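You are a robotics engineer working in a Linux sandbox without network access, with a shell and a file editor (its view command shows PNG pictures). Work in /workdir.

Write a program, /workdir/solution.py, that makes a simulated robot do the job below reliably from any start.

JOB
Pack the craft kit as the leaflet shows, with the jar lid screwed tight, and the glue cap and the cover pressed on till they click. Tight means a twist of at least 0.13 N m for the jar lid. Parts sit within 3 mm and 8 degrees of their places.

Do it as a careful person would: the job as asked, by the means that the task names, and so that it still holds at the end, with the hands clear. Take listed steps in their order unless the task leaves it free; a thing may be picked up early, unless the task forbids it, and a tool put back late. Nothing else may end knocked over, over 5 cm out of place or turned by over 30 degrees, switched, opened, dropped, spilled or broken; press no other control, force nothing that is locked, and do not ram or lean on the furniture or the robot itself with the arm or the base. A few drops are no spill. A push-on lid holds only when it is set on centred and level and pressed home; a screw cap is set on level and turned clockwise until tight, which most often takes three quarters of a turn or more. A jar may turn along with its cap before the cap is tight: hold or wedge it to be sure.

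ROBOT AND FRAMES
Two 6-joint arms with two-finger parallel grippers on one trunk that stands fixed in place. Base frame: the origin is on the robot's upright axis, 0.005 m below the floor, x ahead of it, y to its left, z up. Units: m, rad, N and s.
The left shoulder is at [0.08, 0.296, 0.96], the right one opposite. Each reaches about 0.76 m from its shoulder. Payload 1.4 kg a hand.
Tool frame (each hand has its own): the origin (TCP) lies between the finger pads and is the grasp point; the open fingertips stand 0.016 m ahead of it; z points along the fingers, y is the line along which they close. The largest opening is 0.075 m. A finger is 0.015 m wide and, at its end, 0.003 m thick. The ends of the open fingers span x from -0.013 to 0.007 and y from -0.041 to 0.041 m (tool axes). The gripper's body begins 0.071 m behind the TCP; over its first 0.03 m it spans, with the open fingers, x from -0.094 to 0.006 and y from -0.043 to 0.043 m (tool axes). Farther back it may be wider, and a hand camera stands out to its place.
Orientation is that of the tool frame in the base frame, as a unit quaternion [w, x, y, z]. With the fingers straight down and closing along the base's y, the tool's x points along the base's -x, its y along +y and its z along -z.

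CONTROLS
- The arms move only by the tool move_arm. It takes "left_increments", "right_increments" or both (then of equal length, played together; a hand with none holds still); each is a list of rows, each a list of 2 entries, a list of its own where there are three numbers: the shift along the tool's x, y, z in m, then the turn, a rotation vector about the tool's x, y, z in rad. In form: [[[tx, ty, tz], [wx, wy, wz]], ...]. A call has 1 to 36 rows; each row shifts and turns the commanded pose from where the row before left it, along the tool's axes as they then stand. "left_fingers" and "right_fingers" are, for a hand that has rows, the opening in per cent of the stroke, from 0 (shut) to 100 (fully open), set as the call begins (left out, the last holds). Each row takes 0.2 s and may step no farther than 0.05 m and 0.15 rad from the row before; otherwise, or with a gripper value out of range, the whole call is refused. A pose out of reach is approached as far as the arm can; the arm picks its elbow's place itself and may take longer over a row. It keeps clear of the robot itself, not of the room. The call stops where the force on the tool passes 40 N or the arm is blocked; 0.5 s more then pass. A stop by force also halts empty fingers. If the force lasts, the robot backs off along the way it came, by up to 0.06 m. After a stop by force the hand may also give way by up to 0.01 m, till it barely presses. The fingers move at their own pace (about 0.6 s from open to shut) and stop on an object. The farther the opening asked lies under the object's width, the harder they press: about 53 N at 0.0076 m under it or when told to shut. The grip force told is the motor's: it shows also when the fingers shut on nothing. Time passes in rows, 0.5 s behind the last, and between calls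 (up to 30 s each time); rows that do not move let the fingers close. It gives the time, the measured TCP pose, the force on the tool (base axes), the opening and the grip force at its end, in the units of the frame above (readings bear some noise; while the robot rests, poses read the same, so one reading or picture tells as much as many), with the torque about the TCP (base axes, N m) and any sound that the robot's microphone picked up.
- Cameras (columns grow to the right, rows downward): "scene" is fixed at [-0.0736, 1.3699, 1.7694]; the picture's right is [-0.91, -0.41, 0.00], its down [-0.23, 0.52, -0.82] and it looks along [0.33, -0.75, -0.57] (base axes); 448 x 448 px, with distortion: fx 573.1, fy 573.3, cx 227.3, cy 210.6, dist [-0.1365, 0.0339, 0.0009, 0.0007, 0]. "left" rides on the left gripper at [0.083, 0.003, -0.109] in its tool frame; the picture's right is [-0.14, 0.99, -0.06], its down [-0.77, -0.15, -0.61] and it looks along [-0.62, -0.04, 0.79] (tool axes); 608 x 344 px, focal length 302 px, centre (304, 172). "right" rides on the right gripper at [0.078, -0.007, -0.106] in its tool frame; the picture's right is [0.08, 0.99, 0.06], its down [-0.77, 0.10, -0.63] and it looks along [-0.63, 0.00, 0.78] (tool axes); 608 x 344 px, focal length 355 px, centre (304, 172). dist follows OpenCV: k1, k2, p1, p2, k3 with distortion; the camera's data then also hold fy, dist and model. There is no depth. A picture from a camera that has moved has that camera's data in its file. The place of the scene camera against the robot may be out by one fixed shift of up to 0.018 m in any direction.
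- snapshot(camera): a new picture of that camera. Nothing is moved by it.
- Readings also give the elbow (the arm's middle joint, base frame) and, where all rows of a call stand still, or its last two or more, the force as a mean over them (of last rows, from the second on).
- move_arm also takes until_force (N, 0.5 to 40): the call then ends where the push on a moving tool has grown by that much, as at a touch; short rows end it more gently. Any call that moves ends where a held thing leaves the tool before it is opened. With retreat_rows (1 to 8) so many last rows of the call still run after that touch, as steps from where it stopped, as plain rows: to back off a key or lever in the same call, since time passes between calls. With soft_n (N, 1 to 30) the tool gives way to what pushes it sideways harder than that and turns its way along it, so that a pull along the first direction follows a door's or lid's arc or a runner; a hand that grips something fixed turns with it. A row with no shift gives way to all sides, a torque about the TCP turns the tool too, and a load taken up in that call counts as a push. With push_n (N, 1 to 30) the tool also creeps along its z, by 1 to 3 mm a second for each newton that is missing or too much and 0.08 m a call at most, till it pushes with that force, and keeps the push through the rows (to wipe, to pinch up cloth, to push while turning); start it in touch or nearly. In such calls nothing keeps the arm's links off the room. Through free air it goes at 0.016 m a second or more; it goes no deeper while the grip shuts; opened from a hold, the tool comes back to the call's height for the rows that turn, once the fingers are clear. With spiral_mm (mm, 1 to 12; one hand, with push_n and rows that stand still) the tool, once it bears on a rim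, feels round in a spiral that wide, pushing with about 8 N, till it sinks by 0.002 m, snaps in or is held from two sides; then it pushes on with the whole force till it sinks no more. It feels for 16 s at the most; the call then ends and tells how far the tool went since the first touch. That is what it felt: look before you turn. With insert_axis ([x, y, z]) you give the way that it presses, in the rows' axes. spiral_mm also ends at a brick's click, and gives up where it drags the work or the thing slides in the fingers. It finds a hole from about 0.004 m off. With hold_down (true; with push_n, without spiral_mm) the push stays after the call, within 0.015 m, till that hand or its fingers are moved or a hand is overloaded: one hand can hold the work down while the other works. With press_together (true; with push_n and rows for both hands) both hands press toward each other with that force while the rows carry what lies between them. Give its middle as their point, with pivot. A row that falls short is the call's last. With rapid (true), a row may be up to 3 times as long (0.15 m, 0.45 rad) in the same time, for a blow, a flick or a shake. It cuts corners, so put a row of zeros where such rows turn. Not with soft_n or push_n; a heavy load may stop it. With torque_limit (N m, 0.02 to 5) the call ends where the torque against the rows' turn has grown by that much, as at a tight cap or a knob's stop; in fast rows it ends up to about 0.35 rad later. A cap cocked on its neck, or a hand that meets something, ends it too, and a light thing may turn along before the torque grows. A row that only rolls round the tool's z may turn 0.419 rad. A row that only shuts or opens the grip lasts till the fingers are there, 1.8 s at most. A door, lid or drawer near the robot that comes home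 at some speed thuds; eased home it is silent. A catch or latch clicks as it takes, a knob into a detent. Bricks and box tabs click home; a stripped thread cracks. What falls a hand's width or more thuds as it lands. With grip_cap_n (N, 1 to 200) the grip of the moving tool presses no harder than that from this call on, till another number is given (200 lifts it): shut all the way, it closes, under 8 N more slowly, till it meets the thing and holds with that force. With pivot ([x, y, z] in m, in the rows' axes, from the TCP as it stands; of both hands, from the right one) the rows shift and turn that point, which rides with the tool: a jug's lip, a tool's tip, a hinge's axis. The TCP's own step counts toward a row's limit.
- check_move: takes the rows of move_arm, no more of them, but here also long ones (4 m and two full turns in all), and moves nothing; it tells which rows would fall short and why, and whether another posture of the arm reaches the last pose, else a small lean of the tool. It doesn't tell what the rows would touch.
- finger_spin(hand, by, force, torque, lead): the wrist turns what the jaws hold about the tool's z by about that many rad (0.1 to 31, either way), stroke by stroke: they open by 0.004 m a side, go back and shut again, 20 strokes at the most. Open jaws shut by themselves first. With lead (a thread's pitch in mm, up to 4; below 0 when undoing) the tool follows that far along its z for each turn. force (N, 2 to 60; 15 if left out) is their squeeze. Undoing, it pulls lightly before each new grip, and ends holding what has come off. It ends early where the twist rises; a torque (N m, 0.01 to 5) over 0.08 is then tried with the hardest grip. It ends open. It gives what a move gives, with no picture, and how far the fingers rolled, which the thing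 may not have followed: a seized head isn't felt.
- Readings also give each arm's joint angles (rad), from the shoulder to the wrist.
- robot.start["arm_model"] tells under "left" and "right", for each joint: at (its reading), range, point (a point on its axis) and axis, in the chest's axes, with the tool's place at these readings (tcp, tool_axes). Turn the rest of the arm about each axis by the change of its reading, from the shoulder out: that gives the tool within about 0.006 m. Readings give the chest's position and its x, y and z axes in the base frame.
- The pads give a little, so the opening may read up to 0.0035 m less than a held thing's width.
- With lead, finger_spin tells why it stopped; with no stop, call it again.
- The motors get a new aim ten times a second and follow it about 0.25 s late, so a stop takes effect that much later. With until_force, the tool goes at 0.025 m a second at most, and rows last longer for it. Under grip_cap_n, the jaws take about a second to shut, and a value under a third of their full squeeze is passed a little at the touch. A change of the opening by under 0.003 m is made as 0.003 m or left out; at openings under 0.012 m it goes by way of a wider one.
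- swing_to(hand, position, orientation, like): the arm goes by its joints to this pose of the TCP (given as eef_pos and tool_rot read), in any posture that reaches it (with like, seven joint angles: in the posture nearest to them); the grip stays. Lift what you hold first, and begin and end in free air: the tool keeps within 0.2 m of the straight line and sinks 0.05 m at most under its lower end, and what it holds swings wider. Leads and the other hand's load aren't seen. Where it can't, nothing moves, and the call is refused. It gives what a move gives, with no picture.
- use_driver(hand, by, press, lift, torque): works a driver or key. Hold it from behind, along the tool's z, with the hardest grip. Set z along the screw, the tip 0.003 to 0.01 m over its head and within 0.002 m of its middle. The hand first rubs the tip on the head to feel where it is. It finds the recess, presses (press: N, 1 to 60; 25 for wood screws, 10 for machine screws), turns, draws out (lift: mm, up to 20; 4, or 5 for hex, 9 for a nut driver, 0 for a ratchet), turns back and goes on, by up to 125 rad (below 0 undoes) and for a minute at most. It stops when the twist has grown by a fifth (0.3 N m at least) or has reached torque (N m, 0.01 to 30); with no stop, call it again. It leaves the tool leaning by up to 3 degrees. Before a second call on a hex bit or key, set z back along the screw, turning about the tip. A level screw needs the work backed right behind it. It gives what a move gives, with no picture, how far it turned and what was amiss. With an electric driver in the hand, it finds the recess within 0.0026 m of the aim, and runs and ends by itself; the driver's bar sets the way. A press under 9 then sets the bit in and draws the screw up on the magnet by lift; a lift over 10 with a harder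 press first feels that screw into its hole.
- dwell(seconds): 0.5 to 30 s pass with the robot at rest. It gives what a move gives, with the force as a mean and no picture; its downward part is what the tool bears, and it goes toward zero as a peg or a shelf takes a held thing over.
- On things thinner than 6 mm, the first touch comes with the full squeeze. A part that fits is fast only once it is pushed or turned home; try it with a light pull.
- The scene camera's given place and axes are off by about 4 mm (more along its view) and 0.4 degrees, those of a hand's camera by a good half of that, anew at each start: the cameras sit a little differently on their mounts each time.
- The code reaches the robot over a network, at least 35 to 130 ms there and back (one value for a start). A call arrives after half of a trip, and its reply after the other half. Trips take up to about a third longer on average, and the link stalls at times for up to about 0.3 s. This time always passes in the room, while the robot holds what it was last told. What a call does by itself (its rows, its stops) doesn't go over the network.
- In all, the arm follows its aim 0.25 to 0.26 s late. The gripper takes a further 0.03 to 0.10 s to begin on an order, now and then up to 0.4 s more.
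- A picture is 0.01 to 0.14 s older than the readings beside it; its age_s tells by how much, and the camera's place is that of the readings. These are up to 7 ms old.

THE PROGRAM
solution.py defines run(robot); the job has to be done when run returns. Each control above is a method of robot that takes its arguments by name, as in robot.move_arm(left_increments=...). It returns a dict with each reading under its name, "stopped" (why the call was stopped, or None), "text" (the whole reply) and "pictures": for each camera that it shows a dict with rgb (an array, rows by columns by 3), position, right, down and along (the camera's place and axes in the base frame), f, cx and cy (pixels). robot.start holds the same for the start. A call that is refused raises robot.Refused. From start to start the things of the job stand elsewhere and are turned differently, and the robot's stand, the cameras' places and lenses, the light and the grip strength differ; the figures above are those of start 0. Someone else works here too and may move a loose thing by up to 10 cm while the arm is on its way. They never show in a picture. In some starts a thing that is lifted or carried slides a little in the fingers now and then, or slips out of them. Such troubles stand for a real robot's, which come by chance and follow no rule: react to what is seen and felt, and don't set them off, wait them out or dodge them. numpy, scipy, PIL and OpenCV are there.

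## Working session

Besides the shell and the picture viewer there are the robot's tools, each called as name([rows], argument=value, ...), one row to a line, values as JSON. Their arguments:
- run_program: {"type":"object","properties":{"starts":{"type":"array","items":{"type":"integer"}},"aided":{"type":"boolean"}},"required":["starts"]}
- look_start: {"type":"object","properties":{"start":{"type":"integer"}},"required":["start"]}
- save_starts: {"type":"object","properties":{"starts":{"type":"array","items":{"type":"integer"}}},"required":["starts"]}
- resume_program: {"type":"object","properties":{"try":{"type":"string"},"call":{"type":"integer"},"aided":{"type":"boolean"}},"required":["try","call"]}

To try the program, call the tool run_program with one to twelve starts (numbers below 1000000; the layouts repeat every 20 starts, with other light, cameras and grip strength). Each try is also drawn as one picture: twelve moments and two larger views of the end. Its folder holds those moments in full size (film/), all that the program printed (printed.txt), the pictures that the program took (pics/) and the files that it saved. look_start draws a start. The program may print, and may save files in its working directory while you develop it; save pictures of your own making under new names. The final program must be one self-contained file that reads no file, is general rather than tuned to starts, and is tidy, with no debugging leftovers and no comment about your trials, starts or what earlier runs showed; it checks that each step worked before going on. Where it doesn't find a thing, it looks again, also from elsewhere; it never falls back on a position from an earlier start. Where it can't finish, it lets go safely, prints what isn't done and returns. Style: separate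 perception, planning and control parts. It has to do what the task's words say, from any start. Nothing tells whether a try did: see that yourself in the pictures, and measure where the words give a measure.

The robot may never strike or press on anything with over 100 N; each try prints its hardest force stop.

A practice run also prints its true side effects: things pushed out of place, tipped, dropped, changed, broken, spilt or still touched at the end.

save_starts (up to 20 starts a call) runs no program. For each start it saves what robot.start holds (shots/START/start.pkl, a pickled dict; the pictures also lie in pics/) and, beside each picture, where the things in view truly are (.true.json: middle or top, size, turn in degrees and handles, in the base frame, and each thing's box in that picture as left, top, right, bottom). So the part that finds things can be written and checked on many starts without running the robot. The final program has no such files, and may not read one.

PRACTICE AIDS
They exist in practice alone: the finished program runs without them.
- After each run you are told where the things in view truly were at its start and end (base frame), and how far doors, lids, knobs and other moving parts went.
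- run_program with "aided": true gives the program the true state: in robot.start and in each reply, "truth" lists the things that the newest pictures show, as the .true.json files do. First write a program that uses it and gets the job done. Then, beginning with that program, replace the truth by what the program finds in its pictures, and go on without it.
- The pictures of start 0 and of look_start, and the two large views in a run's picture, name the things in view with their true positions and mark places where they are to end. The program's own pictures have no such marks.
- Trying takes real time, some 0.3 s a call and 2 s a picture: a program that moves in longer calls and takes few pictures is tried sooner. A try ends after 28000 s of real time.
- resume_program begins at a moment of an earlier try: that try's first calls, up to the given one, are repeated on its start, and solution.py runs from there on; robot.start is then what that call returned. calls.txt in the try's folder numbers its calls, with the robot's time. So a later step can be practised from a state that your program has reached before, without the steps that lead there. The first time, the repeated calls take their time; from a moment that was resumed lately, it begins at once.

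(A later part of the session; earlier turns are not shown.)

run_program(starts=[100,103,107,114,118], aided=true)

```text
start 100: the program ran to its end; ended at 188 s after 105 calls; force stops 0; side effects: none; picture: runs/023_start100/film.png
truly, at the start (base frame, m): kit base middle [0.588, 0.074, 0.764], turned -92.0 degrees; chalk pastel middle [0.464, 0.04, 0.752], turned -100.0 degrees; chalk pastel middle [0.415, -0.121, 0.752], turned 105.0 degrees; chalk pastel middle [0.414, 0.426, 0.752], turned 3.0 degrees; chalk pastel middle [0.472, 0.243, 0.752], turned -157.0 degrees; glue bottle middle [0.67, 0.228, 0.773], turned 165.0 degrees; glitter jar middle [0.417, 0.175, 0.765], turned -108.0 degrees; yarn spool middle [0.345, 0.202, 0.765], turned -150.0 degrees; sticker roll middle [0.47, -0.014, 0.754], turned 114.0 degrees; stamp block middle [0.578, 0.331, 0.758], turned -127.0 degrees; bottle cap middle [0.363, -0.214, 0.754], turned -15.0 degrees; jar lid middle [0.78, -0.135, 0.75], turned 38.0 degrees; kit cover middle [0.546, -0.215, 0.793], turned -65.0 degrees
truly, at the end (base frame, m): kit base middle [0.403, 0.035, 0.764], turned -86.0 degrees; chalk pastel middle [0.398, 0.326, 0.752], turned -101.0 degrees; chalk pastel middle [0.415, -0.121, 0.752], turned 105.0 degrees; chalk pastel middle [0.414, 0.426, 0.752], turned 3.0 degrees; chalk pastel middle [0.472, 0.243, 0.752], turned -157.0 degrees; glue bottle middle [0.67, 0.228, 0.773], turned 165.0 degrees; glitter jar middle [0.5, 0.327, 0.765], turned -153.0 degrees; yarn spool middle [0.345, 0.202, 0.765], turned -150.0 degrees; sticker roll middle [0.398, 0.251, 0.754], turned 144.0 degrees; stamp block middle [0.578, 0.331, 0.758], turned -127.0 degrees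; bottle cap middle [0.363, -0.214, 0.754], turned -15.0 degrees; jar lid middle [0.78, -0.135, 0.75], turned 38.0 degrees; kit cover middle [0.546, -0.215, 0.793], turned -65.0 degrees

start 103: the program ran to its end; ended at 201 s after 107 calls; force stops 0; side effects: none; picture: runs/023_start103/film.png
truly, at the start (base frame, m): kit base middle [0.554, -0.046, 0.751], turned -105.0 degrees; chalk pastel middle [0.544, 0.186, 0.738], turned -51.0 degrees; chalk pastel middle [0.772, 0.232, 0.738], turned 174.0 degrees; chalk pastel middle [0.36, 0.039, 0.738], turned 139.0 degrees; chalk pastel middle [0.415, -0.063, 0.738], turned 1.0 degrees; glue bottle middle [0.466, 0.218, 0.76], turned 70.0 degrees; glitter jar middle [0.389, 0.314, 0.752], turned -26.0 degrees; yarn spool middle [0.455, 0.042, 0.751], turned -99.0 degrees; sticker roll middle [0.384, 0.173, 0.741], turned -115.0 degrees; stamp block middle [0.602, 0.125, 0.744], turned -82.0 degrees; bottle cap middle [0.413, -0.215, 0.741], turned 177.0 degrees; jar lid middle [0.572, 0.293, 0.736], turned 102.0 degrees; kit cover middle [0.548, -0.411, 0.779], turned -13.0 degrees; venus ball middle [0.492, 0.563, 0.757], turned -109.0 degrees; neptune ball middle [0.468, 0.659, 0.759], turned -66.0 degrees; saturn ball middle [0.553, 0.554, 0.761], turned -93.0 degrees
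truly, at the end (base frame, m): kit base middle [0.379, 0.017, 0.751], turned -95.0 degrees; chalk pastel middle [0.544, 0.186, 0.738], turned -51.0 degrees; chalk pastel middle [0.772, 0.232, 0.738], turned 174.0 degrees; chalk pastel middle [0.484, 0.289, 0.738], turned -101.0 degrees; chalk pastel middle [0.459, -0.264, 0.738], turned -59.0 degrees; glue bottle middle [0.466, 0.218, 0.76], turned 70.0 degrees; glitter jar middle [0.389, 0.314, 0.752], turned -26.0 degrees; yarn spool middle [0.407, 0.239, 0.751], turned -69.0 degrees; sticker roll middle [0.384, 0.173, 0.741], turned -115.0 degrees; stamp block middle [0.602, 0.125, 0.744], turned -82.0 degrees; bottle cap middle [0.413, -0.215, 0.741], turned 177.0 degrees; jar lid middle [0.572, 0.293, 0.736], turned 102.0 degrees; kit cover middle [0.548, -0.411, 0.779], turned -13.0 degrees

start 107: the program ran to its end; ended at 192 s after 105 calls; force stops 0; side effects: none; picture: runs/023_start107/film.png
truly, at the start (base frame, m): kit base middle [0.481, 0.108, 0.753], turned 118.0 degrees; chalk pastel middle [0.421, 0.299, 0.741], turned 169.0 degrees; chalk pastel middle [0.624, 0.021, 0.741], turned -36.0 degrees; chalk pastel middle [0.233, 0.213, 0.741], turned -49.0 degrees; chalk pastel middle [0.33, 0.29, 0.741], turned 49.0 degrees; glue bottle middle [0.404, -0.096, 0.763], turned -102.0 degrees; glitter jar middle [0.303, 0.053, 0.754], turned -116.0 degrees; yarn spool middle [0.291, 0.179, 0.754], turned -110.0 degrees; sticker roll middle [0.544, 0.351, 0.743], turned -66.0 degrees; stamp block middle [0.558, 0.255, 0.747], turned -150.0 degrees; bottle cap middle [0.534, -0.111, 0.743], turned -7.0 degrees; jar lid middle [0.654, -0.097, 0.739], turned -171.0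 degrees; kit cover middle [0.767, -0.322, 0.783], turned 121.0 degrees; jupiter ball middle [0.242, 0.531, 0.768], turned -21.0 degrees; neptune ball middle [0.049, 0.506, 0.761], turned -46.0 degrees
truly, at the end (base frame, m): kit base middle [0.421, 0.052, 0.753], turned 94.0 degrees; chalk pastel middle [0.421, 0.299, 0.741], turned 169.0 degrees; chalk pastel middle [0.624, 0.021, 0.741], turned -36.0 degrees; chalk pastel middle [0.373, 0.223, 0.741], turned -49.0 degrees; chalk pastel middle [0.33, 0.29, 0.741], turned 49.0 degrees; glue bottle middle [0.404, -0.096, 0.763], turned -102.0 degrees; glitter jar middle [0.303, 0.053, 0.754], turned -116.0 degrees; yarn spool middle [0.288, 0.176, 0.754], turned -110.0 degrees; sticker roll middle [0.544, 0.351, 0.743], turned -66.0 degrees; stamp block middle [0.558, 0.255, 0.747], turned -150.0 degrees; bottle cap middle [0.534, -0.111, 0.743], turned -7.0 degrees; jar lid middle [0.654, -0.097, 0.739], turned -171.0 degrees; kit cover middle [0.767, -0.322, 0.783], turned 121.0 degrees; jupiter ball middle [0.242, 0.531, 0.768], turned -21.0 degrees; mercury ball middle [0.137, 0.531, 0.757], turned -20.0 degrees; earth ball middle [0.175, 0.576, 0.76], turned -51.0 degrees

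start 114: the program ran to its end; ended at 166 s after 87 calls; force stops 0; side effects: none; picture: runs/023_start114/film.png
truly, at the start (base frame, m): kit base middle [0.523, 0.056, 0.764], turned -79.0 degrees; chalk pastel middle [0.697, 0.106, 0.751], turned 3.0 degrees; chalk pastel middle [0.486, -0.156, 0.751], turned -30.0 degrees; chalk pastel middle [0.671, 0.267, 0.751], turned 14.0 degrees; chalk pastel middle [0.443, 0.333, 0.751], turned -59.0 degrees; glue bottle middle [0.365, 0.337, 0.773], turned -33.0 degrees; glitter jar middle [0.482, 0.202, 0.765], turned -79.0 degrees; yarn spool middle [0.385, 0.199, 0.764], turned -137.0 degrees; sticker roll middle [0.546, 0.275, 0.753], turned -34.0 degrees; stamp block middle [0.503, -0.348, 0.757], turned -153.0 degrees; bottle cap middle [0.373, 0.103, 0.753], turned -172.0 degrees; jar lid middle [0.713, 0.019, 0.749], turned -48.0 degrees; kit cover middle [0.684, -0.294, 0.793], turned -69.0 degrees; venus ball middle [0.411, 0.642, 0.769], turned -51.0 degrees; neptune ball middle [0.387, 0.725, 0.771], turned -44.0 degrees; saturn ball middle [0.501, 0.655, 0.773], turned -66.0 degrees
truly, at the end (base frame, m): kit base middle [0.411, 0.036, 0.764], turned -69.0 degrees; chalk pastel middle [0.697, 0.106, 0.751], turned 3.0 degrees; chalk pastel middle [0.486, -0.156, 0.751], turned -30.0 degrees; chalk pastel middle [0.671, 0.267, 0.751], turned 14.0 degrees; chalk pastel middle [0.443, 0.333, 0.751], turned -59.0 degrees; glue bottle middle [0.365, 0.337, 0.773], turned -33.0 degrees; glitter jar middle [0.482, 0.202, 0.765], turned -79.0 degrees; yarn spool middle [0.385, 0.199, 0.764], turned -137.0 degrees; sticker roll middle [0.546, 0.275, 0.753], turned -34.0 degrees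; stamp block middle [0.503, -0.348, 0.757], turned -153.0 degrees; bottle cap middle [0.382, 0.267, 0.753], turned -143.0 degrees; jar lid middle [0.685, 0.033, 0.749], turned -48.0 degrees; kit cover middle [0.684, -0.294, 0.793], turned -69.0 degrees

start 118: the program ran to its end; ended at 300 s after 149 calls; force stops 0; side effects: none; picture: runs/023_start118/film.png
truly, at the start (base frame, m): kit base middle [0.495, 0.14, 0.764], turned -37.0 degrees; chalk pastel middle [0.691, 0.133, 0.752], turned 119.0 degrees; chalk pastel middle [0.515, -0.231, 0.752], turned -118.0 degrees; chalk pastel middle [0.71, 0.017, 0.752], turned 36.0 degrees; chalk pastel middle [0.546, -0.111, 0.752], turned -164.0 degrees; glue bottle middle [0.352, 0.333, 0.774], turned -147.0 degrees; glitter jar middle [0.401, 0.057, 0.765], turned -148.0 degrees; yarn spool middle [0.456, -0.136, 0.765], turned -21.0 degrees; sticker roll middle [0.276, 0.159, 0.754], turned -147.0 degrees; stamp block middle [0.386, -0.032, 0.758], turned -8.0 degrees; jar lid middle [0.18, 0.225, 0.75], turned -131.0 degrees; kit cover middle [0.747, -0.151, 0.794], turned -171.0 degrees
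truly, at the end (base frame, m): kit base middle [0.392, 0.022, 0.764], turned -50.0 degrees; chalk pastel middle [0.691, 0.133, 0.752], turned 119.0 degrees; chalk pastel middle [0.515, -0.231, 0.752], turned -118.0 degrees; chalk pastel middle [0.639, 0.052, 0.752], turned 36.0 degrees; chalk pastel middle [0.546, -0.111, 0.752], turned -164.0 degrees; glue bottle middle [0.352, 0.333, 0.774], turned -147.0 degrees; glitter jar middle [0.355, 0.247, 0.765], turned -118.0 degrees; yarn spool middle [0.456, -0.136, 0.765], turned -21.0 degrees; sticker roll middle [0.276, 0.159, 0.754], turned -147.0 degrees; stamp block middle [0.502, -0.175, 0.758], turned -99.0 degrees; bottle cap middle [0.274, 0.329, 0.754], turned -119.0 degrees; jar lid middle [0.431, 0.196, 0.75], turned -117.0 degrees; kit cover middle [0.747, -0.151, 0.794], turned -171.0 degrees
```

```bash
cd /workdir && for s in 100 103 107 114 118; do echo == $s; grep -E "^MOVE|SETBACK|FIND|CRASH|END|!#" runs/023_start$s/log.txt | cut -c1-330; done; cat dev/lg
```

```text
== 100
 FIND {'orange chalk': [465.0, 38.0], 'yellow chalk': [414.0, -121.0], 'grey chalk': [416.0, 428.0], 'pink chalk': [473.0, 244.0], 'stamp': [579.0, 329.0], 'spool': [345.0, 203.0], 'sticker roll': [470.0, -17.0], 'glue bottle': [674.0, 225.0], 'glitter jar': [414.0, 176.0], 'glue cap': [360.0, -216.0], 'jar lid': [766.0, -136.0]
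MOVE @37 orange chalk relay left lean7 w15 cost1.1 [464.6  37.5] [400. 325.] cpu40
MOVE @57 sticker roll relay left lean14 w42 cost1.3 [471.5 -15.4] [400. 250.] cpu41
MOVE @76 glitter jar relay left lean0 w36 cost1.1 [416.6 173.1] [500. 325.] cpu43
MOVE @93 base slide right lean34 w22.6 cost0.2 [587.7  71.8] [387.7  31.8] cpu44
END ['orange chalk', 'yellow chalk', 'grey chalk', 'pink chalk', 'stamp', 'spool', 'sticker roll', 'glue bottle', 'glitter jar', 'glue cap', 'jar lid', 'cover'] cpu46
== 103
 FIND {'orange chalk': [542.0, 202.0], 'yellow chalk': [767.0, 259.0], 'grey chalk': [359.0, 46.0], 'pink chalk': [421.0, -51.0], 'stamp': [600.0, 141.0], 'spool': [457.0, 51.0], 'sticker roll': [380.0, 184.0], 'glue bottle': [462.0, 234.0], 'glitter jar': [380.0, 322.0], 'glue cap': [420.0, -208.0], 'jar lid': [566.0, 313.0], '
MOVE @37 pink chalk relay right lean0 w15 cost1.1 [421.3 -50.5] [ 475. -250.] cpu43
MOVE @54 grey chalk relay left lean0 w15 cost1.1 [359.3  45.5] [475. 300.] cpu45
MOVE @74 spool relay left lean0 w34 cost1.1 [456.6  50.5] [400. 250.] cpu46
MOVE @91 base slide right lean14 w22.6 cost0.0 [558.7 -27.9] [378.7  32.1] cpu48
END ['orange chalk', 'yellow chalk', 'grey chalk', 'pink chalk', 'stamp', 'spool', 'sticker roll', 'glue bottle', 'glitter jar', 'glue cap', 'jar lid', 'cover'] cpu49
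== 107
 FIND {'orange chalk': [419.0, 305.0], 'yellow chalk': [625.0, 33.0], 'grey chalk': [231.0, 218.0], 'pink chalk': [327.0, 296.0], 'stamp': [557.0, 260.0], 'spool': [292.0, 182.0], 'sticker roll': [542.0, 359.0], 'glue bottle': [409.0, -88.0], 'glitter jar': [304.0, 58.0], 'glue cap': [537.0, -101.0], 'jar lid': [656.0, -89.0], '
MOVE @37 base slide left lean0 w22.6 cost0.0 [481.7 114.8] [421.7  54.8] cpu41
MOVE @49 cover drag right lean50 wNone cost5.8 [ 773.9 -310.4] [ 743.9 -309.9] cpu42
MOVE @59 cover drag right lean50 wNone cost5.8 [ 771.6 -304.6] [ 741.6 -304.4] cpu43
MOVE @69 cover drag right lean50 wNone cost5.7 [ 771.2 -304.8] [ 741.2 -304.6] cpu44
MOVE @77 grey chalk relay left lean17 w15 cost2.0 [230.9 218.1] [375. 225.] cpu45
 FIND {'grey chalk': None}
SETBACK the grey chalk isn't where it was
 FIND {'grey chalk': [232.0, 215.0]}
MOVE @87 grey chalk relay left lean17 w66 cost2.4 [232.  215.5] [375. 225.] cpu47
END ['orange chalk', 'yellow chalk', 'grey chalk', 'pink chalk', 'stamp', 'spool', 'sticker roll', 'glue bottle', 'glitter jar', 'glue cap', 'jar lid', 'cover'] cpu48
== 114
 FIND {'orange chalk': [694.0, 119.0], 'yellow chalk': [488.0, -148.0], 'grey chalk': [665.0, 276.0], 'pink chalk': [435.0, 342.0], 'stamp': [508.0, -341.0], 'spool': [378.0, 204.0], 'sticker roll': [540.0, 285.0], 'glue bottle': [358.0, 346.0], 'glitter jar': [476.0, 209.0], 'glue cap': [367.0, 108.0], 'jar lid': [713.0, 30.0],
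MOVE @37 glue cap relay left lean0 w17 cost0.9 [367.1 107.5] [375. 275.] cpu38
MOVE @55 base slide right lean21 w22.6 cost0.1 [520.5  65. ] [400.5  45. ] cpu39
MOVE @67 base slide right lean0 w22.6 cost0.0 [405.5  44.2] [405.5  44.2] cpu41
MOVE @77 jar lid drag left lean55 wNone cost5.3 [712.6  30.2] [638.7  60.8] cpu42
 FIND {'jar lid': [681.0, 45.0]}
END ['orange chalk', 'yellow chalk', 'grey chalk', 'pink chalk', 'stamp', 'spool', 'sticker roll', 'glue bottle', 'glitter jar', 'glue cap', 'jar lid', 'cover'] cpu43
== 118
 FIND {'orange chalk': [691.0, 134.0], 'yellow chalk': [513.0, -232.0], 'grey chalk': [703.0, 19.0], 'pink chalk': [543.0, -112.0], 'stamp': [381.0, -31.0], 'spool': [454.0, -136.0], 'sticker roll': [271.0, 161.0], 'glue bottle': [349.0, 335.0], 'glitter jar': [398.0, 61.0], 'glue cap': [271.0, 331.0], 'jar lid': [177.0, 228.0],
MOVE @37 glitter jar relay left lean0 w36 cost1.0 [398.2  60.6] [350. 250.] cpu39
MOVE @56 stamp relay right lean0 w30 cost1.2 [383.3 -30.3] [ 500. -175.] cpu41
MOVE @73 base slide left lean21 w22.6 cost0.1 [491.3 141.9] [391.3  21.9] cpu42
MOVE @84 grey chalk drag left lean55 wNone cost5.3 [709.1  17.6] [635.7  49.5] cpu44
MOVE @91 cover drag right lean55 wNone cost5.5 [ 744.4 -152.2] [ 695.6 -162.8] cpu45
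MOVE @100 cover drag left lean64 wNone cost6.5 [ 695.6 -162.8] [684.3 -83.6] cpu46
SETBACK the cover isn't where it was
 FIND {'cover': [743.0, -149.0]}
MOVE @108 cover drag right lean55 wNone cost5.5 [ 742.8 -148.8] [ 694.  -159.6] cpu48
MOVE @116 cover drag left lean55 wNone cost6.5 [ 694.  -159.6] [682.5 -80.4] cpu49
SETBACK the cover isn't where it was
 FIND {'cover': [742.0, -149.0]}
MOVE @124 jar lid drag left lean32 wNone cost5.5 [176.7 227.6] [219.2 201.2] cpu51
MOVE @133 jar lid relay left lean17 w37 cost1.8 [218.8 201.7] [425. 200.] cpu52
END ['orange chalk', 'yellow chalk', 'grey chalk', 'pink chalk', 'stamp', 'spool', 'sticker roll', 'glue bottle', 'glitter jar', 'glue cap', 'jar lid', 'cover'] cpu53
#!/bin/bash
# lg RUN [from-pattern]: key lines of a run's log
sed -n "/${2:-.}/,\$p" /workdir/runs/$1*/log.txt | grep -E "${3:-MOVE|gauge|DONE|SETB|CRASH|END|FIND|!#}" | cut -c1-${W:-210}
```

```bash
cd /workdir && cat src/s4_find.py
```

```text
ON_TABLE = [0.005, 0.005, 0.0012, 0.004, 0.004, 0.1]
ON_BASE = [0.004, 0.004, 0.003, 0.08, 0.08, 0.1]
FIRM_IN_HAND = [0.003, 0.0006, 0.003, 0.006, 0.003, 0.015]
SLID_IN_HAND = [0.004, 0.0006, 0.004, 0.015, 0.1, 0.02]
IN_SEAT = [0.001, 0.001, 0.003, 0.06, 0.06, 0.03]
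LEVEL_IN_SEAT = [0.0008, 0.0008, 0.0002, 0.002, 0.002, 0.02]
WORK_AREA = np.array([[0.1, -0.7], [0.9, 0.7]])


def table_grid(area, step, z):
    x, y = np.meshgrid(*(np.arange(low, high, step) for low, high in area.T), indexing="ij")
    return np.stack([x, y, z + 0 * x], -1)


def around(place):
    return place[:2] + np.array([[-0.15], [0.15]])


def posed(points, places, yaws):
    """The points of a part, for each of many places and turns."""
    return places[:, None] + points @ turns(2, -yaws)


def facing(view, places):
    away = view.camera[:3, 3] - places
    return np.arctan2(away[:, 1], away[:, 0])


def colour_score(view, patches, size, places, yaws, mask):
    """From 0 to 1 for each place: whether the patches that show have their colours."""
    score = np.ones(len(places))
    for colour, points in patches:
        pixels = view.pixels(posed(points * size, places, yaws))
        shows = view.within(pixels, mask)
        score *= ((view.likeness(colour, pixels) * shows).sum(1) + 0.06) / (shows.sum(1) + 0.1)
    return score


def candidates(view, part, size, table, area, count):
    """The poses on the table at which colours and edges most suggest the part."""
    places = table_grid(area, 0.005 if part is COVER else 0.0025, table).reshape(-1, 3)
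    pixels = view.pixels(places + UP * part.patches[0][1][0, 2] * size)
    busy = cv2.dilate((norm(view.edge_field) > 0.15).astype(np.uint8), np.ones((61, 61), np.uint8)) & view.free
    places = places[view.within(pixels, busy) & (norm(places - view.camera[:3, 3]) < 0.7)]
    yaws = facing(view, places)
    keep = colour_score(view, part.patches[:1], size, places, yaws, view.free) > 0.4
    places, yaws = places[keep], yaws[keep]
    if part.period:
        steps = np.arange(0, part.period, 0.07 if part is COVER else 0.175)
        places, yaws = np.repeat(places, len(steps), 0), np.tile(steps, len(places))
    score = np.ones(len(places))
    for patch in part.patches[::-1]:
        score = score * colour_score(view, [patch], size, places, yaws, view.free)
        places, yaws, score = places[score > 0.15], yaws[score > 0.15], score[score > 0.15]
    marks = part.shape.edges(np.array([0 if part.period else 250, 0, 350.0]))
    marks = marks[::len(marks) // 40 + 1]
    pixels, normals = view.edge_pixels(posed(marks[:, :3] * size, places, yaws), posed(marks[:, 3:6], 0 * places, yaws))
    score = np.sqrt(score) * (sample(view.edge_field, pixels) * doubled(normals)).sum(2).mean(1)
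    poses = []
    while len(poses) < count and score.max(initial=0) > 0.05:
        best = score.argmax()
        poses.append(upright(*places[best], yaws[best]))
        score[norm(places - places[best]) < 0.006] = 0
    return poses


class Sighting(Fit):
    """A fit of a part, scored by its edges and its colours."""

    def __init__(self, view, part, size, guess, leeway=ON_TABLE, hidden_by=(), search=0, axes=np.eye(3), shape=None):
        leeway = np.r_[leeway[:5], leeway[5] if part.period else 1e-3]
        super().__init__(view, shape or part.shape, size, guess, leeway, hidden_by, search, axes=axes)
        place = self.pose[None, :3, 3]
        axes = self.pose[:3, :3] @ rot(UP * (0 if part.period else facing(view, place)[0] - yaw_of(self.pose)))
        patches = [(colour, points @ axes.T) for colour, points in part.patches]
        self.colours = colour_score(view, patches, size, place, np.zeros(1), self.mask)[0]
        self.score = self.quality * self.colours**0.3


def base_candidates(view, size, table):
    """Poses at which the base would cover the most teal and the least of anything else."""
    cell = 0.005
    places = table_grid(WORK_AREA, cell, table + 0.012)
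    pixels = view.pixels(places)
    evidence = ((2 * view.likeness("teal", pixels) - 1) * view.within(pixels, view.free)).astype(np.float32)
    offsets, found = table_grid(np.array([[-30, -30], [30.5, 30.5]]) * cell, cell, 0) / size, []
    for yaw in np.arange(0, np.pi, 0.087):
        x, y, _ = np.moveaxis(offsets @ rot(UP * yaw), -1, 0)
        distance = outline_distance(x, y, *BASE.shape.outline)
        score = cv2.filter2D(evidence, -1, (distance < 0) * 1.0)
        score -= cv2.filter2D(np.maximum(evidence, 0), -1, (distance > 3) * 1.0)
        found.append((score.max() / (distance < 0).sum(), *places.reshape(-1, 3)[score.argmax(), :2], yaw))
    share, x, y, yaw = max(found)
    return share, [upright(x, y, table, yaw + flip) for flip in (0, np.pi)]


class Scene:
    """Where everything is believed to be."""

    SEEN = 0.42

    def __init__(self):
        self.calibration = Calibration()
        self.loose = {}
        self.seated = {}
        self.fast = set()
        self.last_places = {}
        self.held, self.in_hand = None, None
        self.base_found = False

    @property
    def size(self):
        return self.calibration.size

    def seat(self, part, base=None):
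        return (self.calibration.base if base is None else base) @ frame(self.place(part) * self.size)

    def place(self, part):
        """Where the part sits in the base, or is to; cap and lid go where their bottle and jar were seen."""
        under = self.seated.get(CARRIER.get(part), part.seat)
        return self.seated.get(part, np.r_[under[:2], part.seat[2]])

    def in_kit(self, part):
        """The part's shape among what is seated. The base counts the edges of the seated parts as its own."""
        others = [other for other in (BASE, *self.seated) if other not in (part, COVER)]
        return Group([(part.shape, np.zeros(3), 1)] +
                     [(other.shape, self.place(other) - self.place(part), 3 * (part is BASE)) for other in others])

    def poses(self):
        return {BASE: self.calibration.base, **{part: self.seat(part) for part in self.seated}, **self.loose}

    def missing(self):
        return [part for part in PARTS if part not in self.loose and part not in self.seated]

    def undone(self):
        return [part for part in PARTS if part not in (self.fast if part in (CAP, LID, COVER) else self.seated)]

    def unseat(self, part):
        self.loose[part] = self.seat(part)
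        del self.seated[part]

    def lose(self, part, pose):
        """Notes that the part has gone from about this pose."""
        self.last_places[part] = np.r_[pose[:2, 3], self.calibration.table]
        self.loose.pop(part, None)
        self.seated.pop(part, None)
        self.fast.discard(part)
        self.held = None if part is self.held else self.held
        self.base_found &= part is not BASE

    def hull(self, part, pose):
        return apply(pose, part.shape.hull * self.size)

    def in_front(self, view, part, pose):
        """Hulls of the opaque things that may hide this one."""
        reach = norm((pose - view.camera)[:2, 3]) + (0.15 if part in (BASE, COVER) else -0.015)
        poses = self.loose if part is BASE or part in self.seated else self.poses()
        poses = {other: at for other, at in poses.items() if norm((at - view.camera)[:2, 3]) < reach}
        if self.held:
            poses[self.held] = view.tool @ self.in_hand
        hulls = [self.hull(other, at) for other, at in poses.items() if other not in (part, BASE, COVER)]
        return [hull for hull in hulls if apply(inverse(view.camera), hull)[:, 2].min() > 0.01]

    def on_base(self, pose):
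        return outline_distance(*apply(inverse(self.calibration.base), pose[:3, 3])[:2] / self.size,
                                *BASE.shape.outline) < 0

    def settled(self, pose):
        """The pose made level, and put on the table unless it is on the base."""
        return upright(*pose[:2, 3], pose[2, 3] if self.on_base(pose) else self.calibration.table, yaw_of(pose))

    def leeway(self, pose):
        return ON_BASE if self.on_base(pose) else ON_TABLE

    def find_base(self, views):
        """Finds the base with no idea of where it is, and calibrates the arms on it."""
        calibration, wide = self.calibration, [0.02] * 3 + [0.06] * 3
        leads = [(*base_candidates(calibration.place(view), self.size, calibration.table), view) for view in views]
        fits = [Fit(view, BASE.shape, self.size, pose, wide, search=16, spread=5)
                for _, poses, view in sorted(leads, key=lambda lead: -lead[0])[:5] for pose in poses]
        fits = [Fit(fit.view, BASE.shape, self.size, fit.pose, wide, search=6) for fit in fits]
        best = max(fits, key=lambda fit: fit.quality * min(fit.share / 0.6, 1))
        if best.quality < 0.58 or best.share < 0.4:
            return
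        calibration.loosen_base(0.1, best.pose)
        self.base_found = calibration.see_base(best.view, best)
        for *_, view in sorted(leads, key=lambda lead: -lead[0]):
            if view is not best.view:
                fit = Fit(calibration.place(view), BASE.shape, self.size, calibration.base, wide, search=56, spread=5)
                fit = Fit(view, BASE.shape, self.size, fit.pose, wide, search=6)
                if fit.share > 0.3 and fit.quality > 0.85 * best.quality:
                    calibration.see_base(view, fit)

    def find_parts(self, views, parts, area=WORK_AREA):
        """Looks for these parts; each gets the free place that the views agree on most."""
        claims = []
        for part in parts:
            self.loose.pop(part, None)
        for part in parts:
            leads = [Sighting(view, part, self.size, pose, self.leeway(pose), search=10 * (part is COVER))
                     for view in views for pose in self._guesses(view, part, area)]
            leads = sorted((s for s in leads if s.score > self.SEEN and s.share > 0.4), key=lambda s: -s.score * s.share)
            for _ in range(6):
                if not leads:
                    break
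                pose = self.settled(leads[0].pose)
                leads = [s for s in leads if norm((s.pose - pose)[:2, 3]) > 0.008]
                checks = [Sighting(view, part, self.size, pose, self.leeway(pose), search=6) for view in views]
                claims.append((sum(max(s.score - 0.35, -0.15) * s.share**2 for s in checks), part, pose))
        for evidence, part, pose in sorted(claims, key=lambda claim: -claim[0]):
            if evidence > 0.05 and part not in self.loose and not self._taken(part, pose):
                self.loose[part] = pose

    def _guesses(self, view, part, area):
        """Likely poses on the table; for a part that has been lost, also on the base and askew in its seat."""
        table = self.calibration.table
        poses = [pose for pose in candidates(view, part, self.size, table, area, 3) if not self.on_base(pose)]
        if part in self.last_places:
            poses += filter(self.on_base, candidates(view, part, self.size, table + 15 * self.size, area, 3))
            poses += [shifted(self.seat(part), UP * part.entry * self.size * share) for share in (0, 0.5, 1)]
        return poses

    def _taken(self, part, pose):
        return any(outline_distance(*apply(inverse(at), pose[:3, 3])[:2] / self.size, *other.shape.outline) < 2
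                   for other, at in self.poses().items() if other not in (BASE, CARRIER.get(part)) and part is not COVER)

    def observe_base(self, view):
        """Follows the base and returns its pose as it appears in this view, or None if it doesn't."""
        calibration, leeway = self.calibration, [0.01, 0.01, 0.003, 0.007, 0.007, 0.04]
        shape = self.in_kit(BASE)
        hidden_by = self.in_front(calibration.place(view), BASE, calibration.base)
        fit = Fit(view, shape, self.size, calibration.base, leeway, hidden_by, search=16)
        if fit.count < 120:
            return None
        if fit.quality < (0.42 if self.held is COVER or COVER in self.seated else 0.55):
            fits = [Fit(view, shape, self.size, pose, leeway, hidden_by, search=24, spread=5)
                    for pose in base_candidates(view, self.size, calibration.table)[1]]
            fit = max(fits, key=lambda fit: fit.quality * (fit.count > 250))
            self.base_found = fit.quality > 0.6 and fit.count > 250
            if not self.base_found:
                return None
        self.base_found, seen = True, inverse(view.camera) @ fit.pose
        if not calibration.see_base(view, fit, gate=25):
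            calibration.loosen_base(0.02, fit.pose)
            calibration.see_base(view, fit)
        return calibration.place(view).camera @ frame(seen[:3, 3] * self.size / fit.size, seen[:3, :3])

    def _sight_held(self, view, guess, leeway, search, shape=None):
        closing = view.tool[:3, 1]
        ahead = unit(np.cross(closing, UP))
        axes = np.c_[ahead, closing, np.cross(ahead, closing)]
        return Sighting(view, self.held, self.size, guess, leeway, (), search, axes, shape)

    def observe_grip(self, view, part, pose, grasp):
        """Measures how a part that hasn't been lifted yet sits in the shut fingers."""
        self.loose.pop(part, None)
        self.held = part
        play = twist_between(inverse(grasp), inverse(view.tool) @ pose) * [1, 0, 1, 0, 1, 0]
        self.in_hand = nudged(inverse(grasp), play)
        sighting = self._sight_held(view, view.tool @ self.in_hand, FIRM_IN_HAND, 8)
        if sighting.quality > self.SEEN:
            self.in_hand = inverse(view.tool) @ sighting.pose

    def observe_held(self, view, sunk=False):
        """Follows the part, which may have slid in the fingers; returns whether it was seen there."""
        guess = view.tool @ self.in_hand
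        turned, shape = turned_like(self.held, guess, self.seat(self.held)), self.in_kit(self.held) if sunk else None
        best = self._sight_held(view, turned, SLID_IN_HAND, 14, shape)
        if best.quality > 0.48 and best.departure() < 1.5:
            best = self._sight_held(view, turned, FIRM_IN_HAND, 0, shape)
        else:
            slides = [nudged(turned, np.r_[-UP * drop, view.tool[:3, 1] * pitch])
                      for drop in (0, 0.007, 0.014, 0.021)[:1 if sunk else 4] for pitch in (0, -0.2, 0.2)]
            best = max([best] + [self._sight_held(view, pose, SLID_IN_HAND, 14, shape) for pose in slides],
                       key=lambda s: s.quality * s.count / (s.count + 15) - 0.3 * norm(twist_between(turned, s.pose)[3:]))
            best = self._sight_held(view, best.pose, SLID_IN_HAND, 0, shape)
        if best.quality > self.SEEN:
            self.in_hand = inverse(view.tool) @ best.pose @ inverse(turned) @ guess
        return best.quality > self.SEEN

    def observe_seated(self, view, part, base):
        """Whether the part is seen in its seat; None if this view can't tell."""
        seat, shape = base @ frame(part.seat * self.size), self.in_kit(part)
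        hidden_by = self.in_front(view, part, seat)
        free = Sighting(view, part, self.size, seat, IN_SEAT, hidden_by, 12, shape=shape)
        if free.share < 0.4 or free.count < 25:
            return None
        off = inverse(seat) @ free.pose
        highest = 0.0055 if part is LID and part not in self.fast else 0.0025
        if free.quality < self.SEEN or norm(off[:2, 3]) > 0.0028 or off[2, 3] > highest or tilt_of(off) > 0.09:
            return False
        if part.seat[2] < 20:
            off = inverse(seat) @ Sighting(view, part, self.size, seat, LEVEL_IN_SEAT, hidden_by, shape=shape).pose
            self.seated[part] = part.seat + np.r_[np.clip(off[:2, 3] / self.size, -0.8, 0.8), 0]
        return True

    def observe_loose(self, view):
        """Follows the loose parts, looks round for those that are gone, and returns the poses of the ones seen."""
        seen, gone = {}, []
        for part, pose in list(self.loose.items()):
            distance = norm((pose - view.camera)[:3, 3])
            if distance < 0.45:
                sighting = Sighting(view, part, self.size, pose, self.leeway(pose), self.in_front(view, part, pose), 16)
                if sighting.share > 0.3 and (sighting.score > self.SEEN or
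                                             sighting.quality > 0.55 and sighting.colours > 0.03):
                    self.loose[part] = self.settled(sighting.pose)
                    seen[part] = level(sighting.pose)
                elif sighting.share > 0.6 and sighting.score < 0.25 and distance < 0.35:
                    self.lose(part, pose)
                    gone.append(part)
        for part in gone:
            self.find_parts([view], [part], around(self.last_places[part]))
        return seen | {part: self.loose[part] for part in gone if part in self.loose}
```

```bash
cd /workdir && sed -n '/MOVE @49/,/MOVE @59/p' runs/023_start107/log.txt | cut -c1-200; sed -n '/MOVE @91/,/MOVE @108/p' runs/023_start118/log.txt | cut -c1-200;  sed -n '/MOVE @77/,$p' runs/023_start114/log.txt | cut -c1-200; cat src/s1b_kit.py
```

```text
MOVE @49 cover drag right lean50 wNone cost5.8 [ 773.9 -310.4] [ 743.9 -309.9] cpu42
  #50 move l n12 t102.1 [ 244.9  271.8 1041.4] F [ 1.7 -1.2 -0.2] Mz -0.02 o 0.0192  
  #51 move r n16 t105.9 [ 716.6 -260.3  845. ] F [-6.  -0.6  0.1] Mz -0.05 o 0.0  
  #52 pic 22
    fit 22 cover q0.68 c0.31 sh0.58 n241 [ 4.5  2.6 -1.4  0.5 -0.3  0. ]
  #53 move r n8 t108.3 [ 728.3 -255.7  822.7] F [-1.5 -0.3  0. ] Mz -0.02 o 0.0  
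  #54 move r n2 t109.3 [ 725.4 -255.4  822.2] F [6.7 0.  0.5] Mz 0.01 o 0.0  
  #55 move r n5 t110.8 [ 724.4 -255.   820.1] F [-2.8  0.7  3.6] Mz -0.02 o 0.0  
  #56 move r n5 t112.4 [ 724.5 -254.5  819.5] F [5.  0.2 5.2] Mz 0.01 o 0.0  
  #57 move r n9 t114.8 [ 695.5 -252.8  819.3] F [ 4.7 -0.8  4.7] Mz 0.06 o 0.0  
  #58 move r n9 t117.2 [ 683.7 -253.5  841.7] F [ 0.1 -0.2 -2.4] Mz 0.05 o 0.0  
  #59 pic 23
    fit 23 cover q0.60 c0.19 sh0.67 n276 [27.8  5.3  2.7  0.7  0.1  1. ]
 DONE [([0.767, -0.322, 0.783], 0)]
MOVE @59 cover drag right lean50 wNone cost5.8 [ 771.6 -304.6] [ 741.6 -304.4] cpu43
MOVE @91 cover drag right lean55 wNone cost5.5 [ 744.4 -152.2] [ 695.6 -162.8] cpu45
  #92 move l n16 t179.5 [ 244.3  273.1 1041.7] F [ 0.1 -0.6 -2. ] Mz 0.01 o 0.0199  
  #93 move r n17 t183.5 [ 742.3 -184.6  861. ] F [-7.8 -2.   1. ] Mz -0.04 o 0.0  
  #94 pic 34
    fit 34 cover q0.62 c0.47 sh0.53 n218 [ 2.7  3.1  1.4  0.2 -0.2  0.2]
  #95 move r n7 t185.6 [ 747.3 -185.1  843.7] F [-2.5 -0.7  1. ] Mz -0.01 o 0.0  
  #96 move r n5 t187.3 [ 748.5 -185.2  840. ] F [5.2 1.2 3.3] Mz 0.0 o 0.0  
  #97 move r n5 t188.9 [ 748.3 -185.5  838.9] F [-0.9 -0.6  5.1] Mz 0.03 o 0.0  
  #98 move r n13 t192.1 [ 699.6 -195.3  839. ] F [4.4 1.5 3.7] Mz -0.03 o 0.0  
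  #99 move r n9 t194.4 [ 688.3 -197.   859.8] F [ 0.   0.1 -1.1] Mz 0.03 o 0.0  
  #100 pic 35
    fit 35 cover q0.41 c0.38 sh0.58 n239 [ 3.   3.4  3.3  0.2 -0.1 -0.2]
 DONE [([0.747, -0.151, 0.794], 0)]
MOVE @100 cover drag left lean64 wNone cost6.5 [ 695.6 -162.8] [684.3 -83.6] cpu46
  #101 move r n16 t199.1 [ 245.8 -272.7 1043. ] F [ 2.6 -0.6  1.8] Mz 0.04 o 0.0199  
  #102 move l n19 t203.6 [ 610.4 -173.9  867.9] F [-2.4  2.2  0.7] Mz 0.01 o 0.0  
  #103 pic 36
    fit 36 cover q0.49 c0.15 sh0.23 n87 [ 2.6  8.3  1.3  0.  -0.2  4.7]
SETBACK the cover isn't where it was
  #104 move l n2 t204.7 [ 610.4 -173.9  867.9] F [-2.3  1.5  0.6] Mz 0.02 o 0.0  
  #105 move l n8 t206.8 [ 610.8 -174.4  909.5] F [-4.7  4.7 -0.1] Mz 0.03 o 0.0  
 DONE [([0.747, -0.151, 0.794], 0)]
  #106 move l n19 t211.3 [ 247.2  271.7 1043.4] F [ 2.3 -0.6  2.1] Mz 0.02 o 0.0199  
  #107 move r n18 t215.6 [ 538.9 -160.5  936.9] F [-4.2 -1.9 -0.8] Mz 0.03 o 0.0035  
  #108 pic 37
 FIND {'cover': [743.0, -149.0]}
MOVE @108 cover drag right lean55 wNone cost5.5 [ 742.8 -148.8] [ 694.  -159.6] cpu48
MOVE @77 jar lid drag left lean55 wNone cost5.3 [712.6  30.2] [638.7  60.8] cpu42
  #78 move r n14 t145.6 [ 243.7 -272.1 1040.6] F [1.6 0.7 2.3] Mz -0.01 o 0.0197  
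  #79 move l n19 t150.1 [700.6  10.9 801. ] F [-4.3  1.7  1.6] Mz -0.03 o 0.0  
  #80 pic 30
    fit 30 jar lid q0.79 c0.81 sh1.00 n127 [-2.9  1.2  1.1 -0.  -0.2 -0. ]
    fit 30 cover q0.90 c0.22 sh0.27 n102 [-1.9 -1.2 -0.6  0.2 -0.   0.1]
  #81 move l n8 t152.4 [700.8  16.  778.3] F [-0.7 -0.5  1.4] Mz 0.01 o 0.0  
  #82 move l n2 t153.4 [700.   15.  779.4] F [ 5.5 -2.9 -0.9] Mz -0.02 o 0.0  
  #83 move l n5 t155.0 [698.8  15.6 775.8] F [ 1.5 -1.8  5.7] Mz -0.03 o 0.0  
  #84 move l n19 t159.3 [621.5  48.7 766.5] F [ 5.2 -2.4 -1.3] Mz -0.01 o 0.0  
  #85 move l n9 t161.7 [617.5  51.8 797.6] F [ 1.  -1.3 -1.7] Mz 0.0 o 0.0  
  #86 pic 31
    fit 31 jar lid q0.22 c0.14 sh1.00 n127 [-0.4 -0.7 -0.8  0.  -0.   0. ]
    fit 31 orange chalk q0.77 c0.24 sh0.32 n74 [ 0.  -0.7  3.  -0.  -0.1 -0.9]
 FIND {'jar lid': [681.0, 45.0]}
 DONE [([0.685, 0.033, 0.749], 0)]
  #87 move l n16 t165.8 [ 244.   273.5 1039.8] F [-0.1 -0.9 -1.1] Mz -0.05 o 0.02  
END ['orange chalk', 'yellow chalk', 'grey chalk', 'pink chalk', 'stamp', 'spool', 'sticker roll', 'glue bottle', 'glitter jar', 'glue cap', 'jar lid', 'cover'] cpu43
def ring(radius, z, arc=None):
    """Points round the axis; with arc, only that many rad to each side of the x axis."""
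    angles = np.linspace(-arc, arc, 4) if arc else np.arange(8) * np.pi / 4
    return np.c_[radius * np.cos(angles), radius * np.sin(angles), z + 0 * angles]


def spots(xs, ys, z):
    return np.array([(x, y, z) for x in xs for y in ys], float)


class Hold(NamedTuple):
    """A place to grip: the fingertips' height, the width, the direction across it (None: any), a handicap."""

    height: float
    width: float
    across: float | None = 0.0
    at: tuple = (0, 0)
    handicap: float = 0.0
    room: float = 16


class Part:
    """A kind of thing in the kit.

    period: the turn after which it looks the same (0 if round). seat: its place in the base.
    patches: (colour, points) that tell it from the others; a round part's x axis faces the camera.
    squeeze: the grip force for it. entry: how far over its seat it begins to engage.
    """

    def __init__(self, name, shape, period, seat, holds, patches, squeeze=25, entry=7):
        self.name, self.shape, self.period, self.holds, self.patches = name, shape, period, holds, patches
        self.seat, self.squeeze, self.entry = np.array(seat, float), squeeze, entry


def turned_like(part, pose, model):
    """Of the poses in which the part looks the same, the one nearest to the model."""
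    turn = yaw_of(inverse(pose) @ model)
    return pose @ upright(0, 0, 0, turn - wrap(turn, part.period) if part.period else turn)


def chalk(colour, x):
    shape = Shape((15, 66, 0), 15).block((15, 65.9, 0), 0.65, 14.6)
    for y in (-12.3, 12.3):
        shape.lines((-7.55, y, 1), (-7.55, y, 15.1), (7.55, y, 15.1), (7.55, y, 1))
    return Part(colour + " chalk", shape, np.pi, (x, -26, 10),
                [Hold(7.5, 15), Hold(7.5, 66, np.pi / 2, handicap=0.6), Hold(7.5, 15, at=(0, 20), handicap=2)],
                [("black", ring(4, 15)), (colour, spots((-3, 3), (18, 28), 15)),
                 (colour, spots((-3, 3), (-18, -28), 15)), ("not black", ring(24, 7))])


CHALKS = [chalk(colour, -92 + 33 * i) for i, colour in enumerate(("orange", "yellow", "grey", "pink"))]
STAMP = Part("stamp",
             Shape((30, 30, 0), 27).block((29.9, 29.9, 0), 4.4, 26.7)
             .loops(disc(5.66), 27.5, contrast=DARKER).loops(disc(10.13), 27.5, contrast=DARK_LINE),
             np.pi / 2, (45, -40, 10), [Hold(10.5, 30)],
             [("ink", ring(1.5, 27)), ("wood", ring(12, 27))])
SPOOL = Part("spool",
             Shape(disc(17), 42).cone(16.1, 4, 16.1, 38, contrast=REDDER).cone(17, 38, 17, 41.6)
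             .loops(disc(17), 0.1, 41.8).loops(disc(16.1), 4.2, contrast=REDDER)
             .loops(disc(17), 37.9, contrast=LESS_RED).loops(disc(5), 41.6, contrast=DARKER),
             0, (40, 41, 17), [Hold(16, 34)],
             [("yarn", ring(16, 22, 0.8)), ("pale wood", ring(11, 42)), ("not black", ring(16, 22, 0.8))], entry=24)
ROLL = Part("sticker roll",
            Shape(disc(21), 20).cone(20.9, 0, 20.9, 19.9).loops(disc(20.9), 0.1, 19.9).pocket(disc(12.3), 1, 19.4),
            0, (84, -1, 17), [Hold(4.5, 42)],
            [("white", ring(16.5, 20)), ("shade", ring(4, 20))], entry=12)
BOTTLE = Part("glue bottle",
              Shape(disc(13), 60).cone(13.1, 0, 13.1, 39).cone(13.1, 39, 11, 43.6)
              .cone(5.6, 45, 5.6, 50).cone(5.6, 50, 2.1, 60).loops(disc(13.1), 1)
              .loops(disc(13.1), 10.7, contrast=DARKER).loops(disc(13.1), 15.6, contrast=LIGHTER)
              .loops(disc(11), 43.6).loops(disc(5.6), 44.8).loops(disc(2.1), 60),
              0, (-85, 40, 10), [Hold(17, 26)],
              [("blue", ring(13, 13, 0.8)), ("label", ring(13, 37, 0.8)), ("white", ring(8, 45))], squeeze=18)
JAR = Part("glitter jar",
           Shape(disc(18), 43).cone(17.9, 0, 17.9, 32, opaque=False).cone(16.8, 2, 16.8, 30.6, contrast=GOLDEN)
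           .loops(disc(16.8), 2.4, 30.6, contrast=GOLDEN).loops(disc(15.4), 43),
           0, (-22, 40, 10), [Hold(14, 36)],
           [("glitter", ring(11, 30.6)), ("dim glitter", ring(16.8, 16, 0.8)), ("clear", ring(-15.4, 38, 0.6))])
CAP = Part("glue cap",
           Shape(disc(8.8), 20).cone(8.3, 0, 7.5, 19.8).loops(disc(8.3), 0.4).loops(disc(7.5), 19.8),
           0, (-85, 40, 54.6), [Hold(5, 17)],
           [("red", ring(3, 20)), ("red", ring(8, 10, 0.5)),
            ("not red", np.vstack([spots([0], (-16, 16), 10), (-15, 0, 20), (15, 0, 0)]))], entry=16)
LID = Part("jar lid",
           Shape(disc(18.5), 11).cone(18.4, 0, 18.4, 10.7).loops(disc(18.4), 0.8).loops(disc(18.2), 10.7),
           0, (-22, 40, 45), [Hold(2.5, 37)],
           [("black", ring(13, 11)), ("not black", ring(29, 5))], entry=8.5)
COVER = Part("cover",
             Shape((234.6, 144.3, 10), 101.5, 2.5).block((68.6, 15.3, 0), 81, 99.6)
             .loops((231.9, 141.7, 9), 1.3, contrast=TEAL_LINE),
             np.pi, (0, 0, 4.5), [Hold(85, 16, np.pi / 2), Hold(85, 70, handicap=0.7)],
             [("teal", ring(4, 99)), ("teal", spots((-29, -15, 15, 29), [0], 99)),
              ("not teal", spots((-50, 0, 50), (-30, 30), 92))], squeeze=45, entry=12.5)
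CARRIER = {CAP: BOTTLE, LID: JAR}
PARTS = CHALKS + [STAMP, SPOOL, ROLL, BOTTLE, JAR, CAP, LID, COVER]


def base_shape():
    shape = Shape((240, 150, 12.5), 41, 3).block((240, 150, 12.5), 0, 4.5).block((226.4, 136.2, 6.5), 4.5, 17)
    for part in CHALKS + [STAMP, BOTTLE, JAR]:
        shape.pocket(part.shape.outline + [1.6, 1.6, 0 if part.period else 0.8], 10, 15.8, part.seat[:2])
    for part in CHALKS:
        shape.loops((12.2, 56.4, 0), 10, at=part.seat[:2])
    for part, radius, top in ((SPOOL, 3.8, 40), (ROLL, 11.3, 28.2)):
        shape.cone(radius, 17, radius, top, part.seat[:2]).loops(disc(radius), 17, top, at=part.seat[:2])
    return shape


BASE = Part("base", base_shape(), 2 * np.pi, (0, 0, 0),
            [Hold(20, 22.6, None, (84, -1))] + [Hold(11.5, 16.4, 0, (x, -26), 0.2, 13) for x in (-9.5, -75.5)], [], 45)
FINGERTIP = [(-26.8, 0, -10), (-6.6, 0, 16), (5.3, 0, 16), (5.3, 2.7, 16), (5.3, 7.8, -12)]

# Colours as (middle, spread) of the tones that View.tones gives.
TABLE_TONE = (0.07, -0.18, 5.0)
PALETTE = {
    "teal": ((-0.75, 0.12, -0.33), (0.19, 0.16, 0.35)), "black": ((-0.03, 0.14, -1.1), (0.08, 0.13, 0.23)),
    "orange": ((0.55, -0.3, -0.26), (0.11, 0.19, 0.25)), "yellow": ((0.08, -0.78, -0.13), (0.09, 0.22, 0.25)),
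    "grey": ((-0.08, 0.22, -0.2), (0.05, 0.08, 0.2)), "pink": ((0.5, 0.45, -0.11), (0.13, 0.13, 0.22)),
    "ink": ((0.02, 0.0, -1.0), (0.12, 0.18, 0.24)), "wood": ((0.11, -0.15, -0.12), (0.06, 0.1, 0.18)),
    "yarn": ((0.65, -0.17, -0.56), (0.12, 0.23, 0.35)), "pale wood": ((0.11, -0.11, -0.03), (0.06, 0.1, 0.2)),
    "white": ((-0.06, 0.14, 0.18), (0.04, 0.07, 0.18)), "shade": ((-0.04, 0.08, -1.05), (0.08, 0.13, 0.38)),
    "blue": ((-0.1, 0.3, -0.85), (0.15, 0.2, 0.33)), "label": ((-0.02, 0.05, -0.02), (0.05, 0.09, 0.27)),
    "red": ((0.83, -0.06, -0.77), (0.18, 0.32, 0.4)), "clear": ((-0.03, 0.1, 0.09), (0.04, 0.06, 0.17)),
    "glitter": ((0.04, -0.1, -0.09), (0.045, 0.085, 0.17)), "dim glitter": ((0.05, -0.07, -0.39), (0.045, 0.09, 0.25)),
}
```

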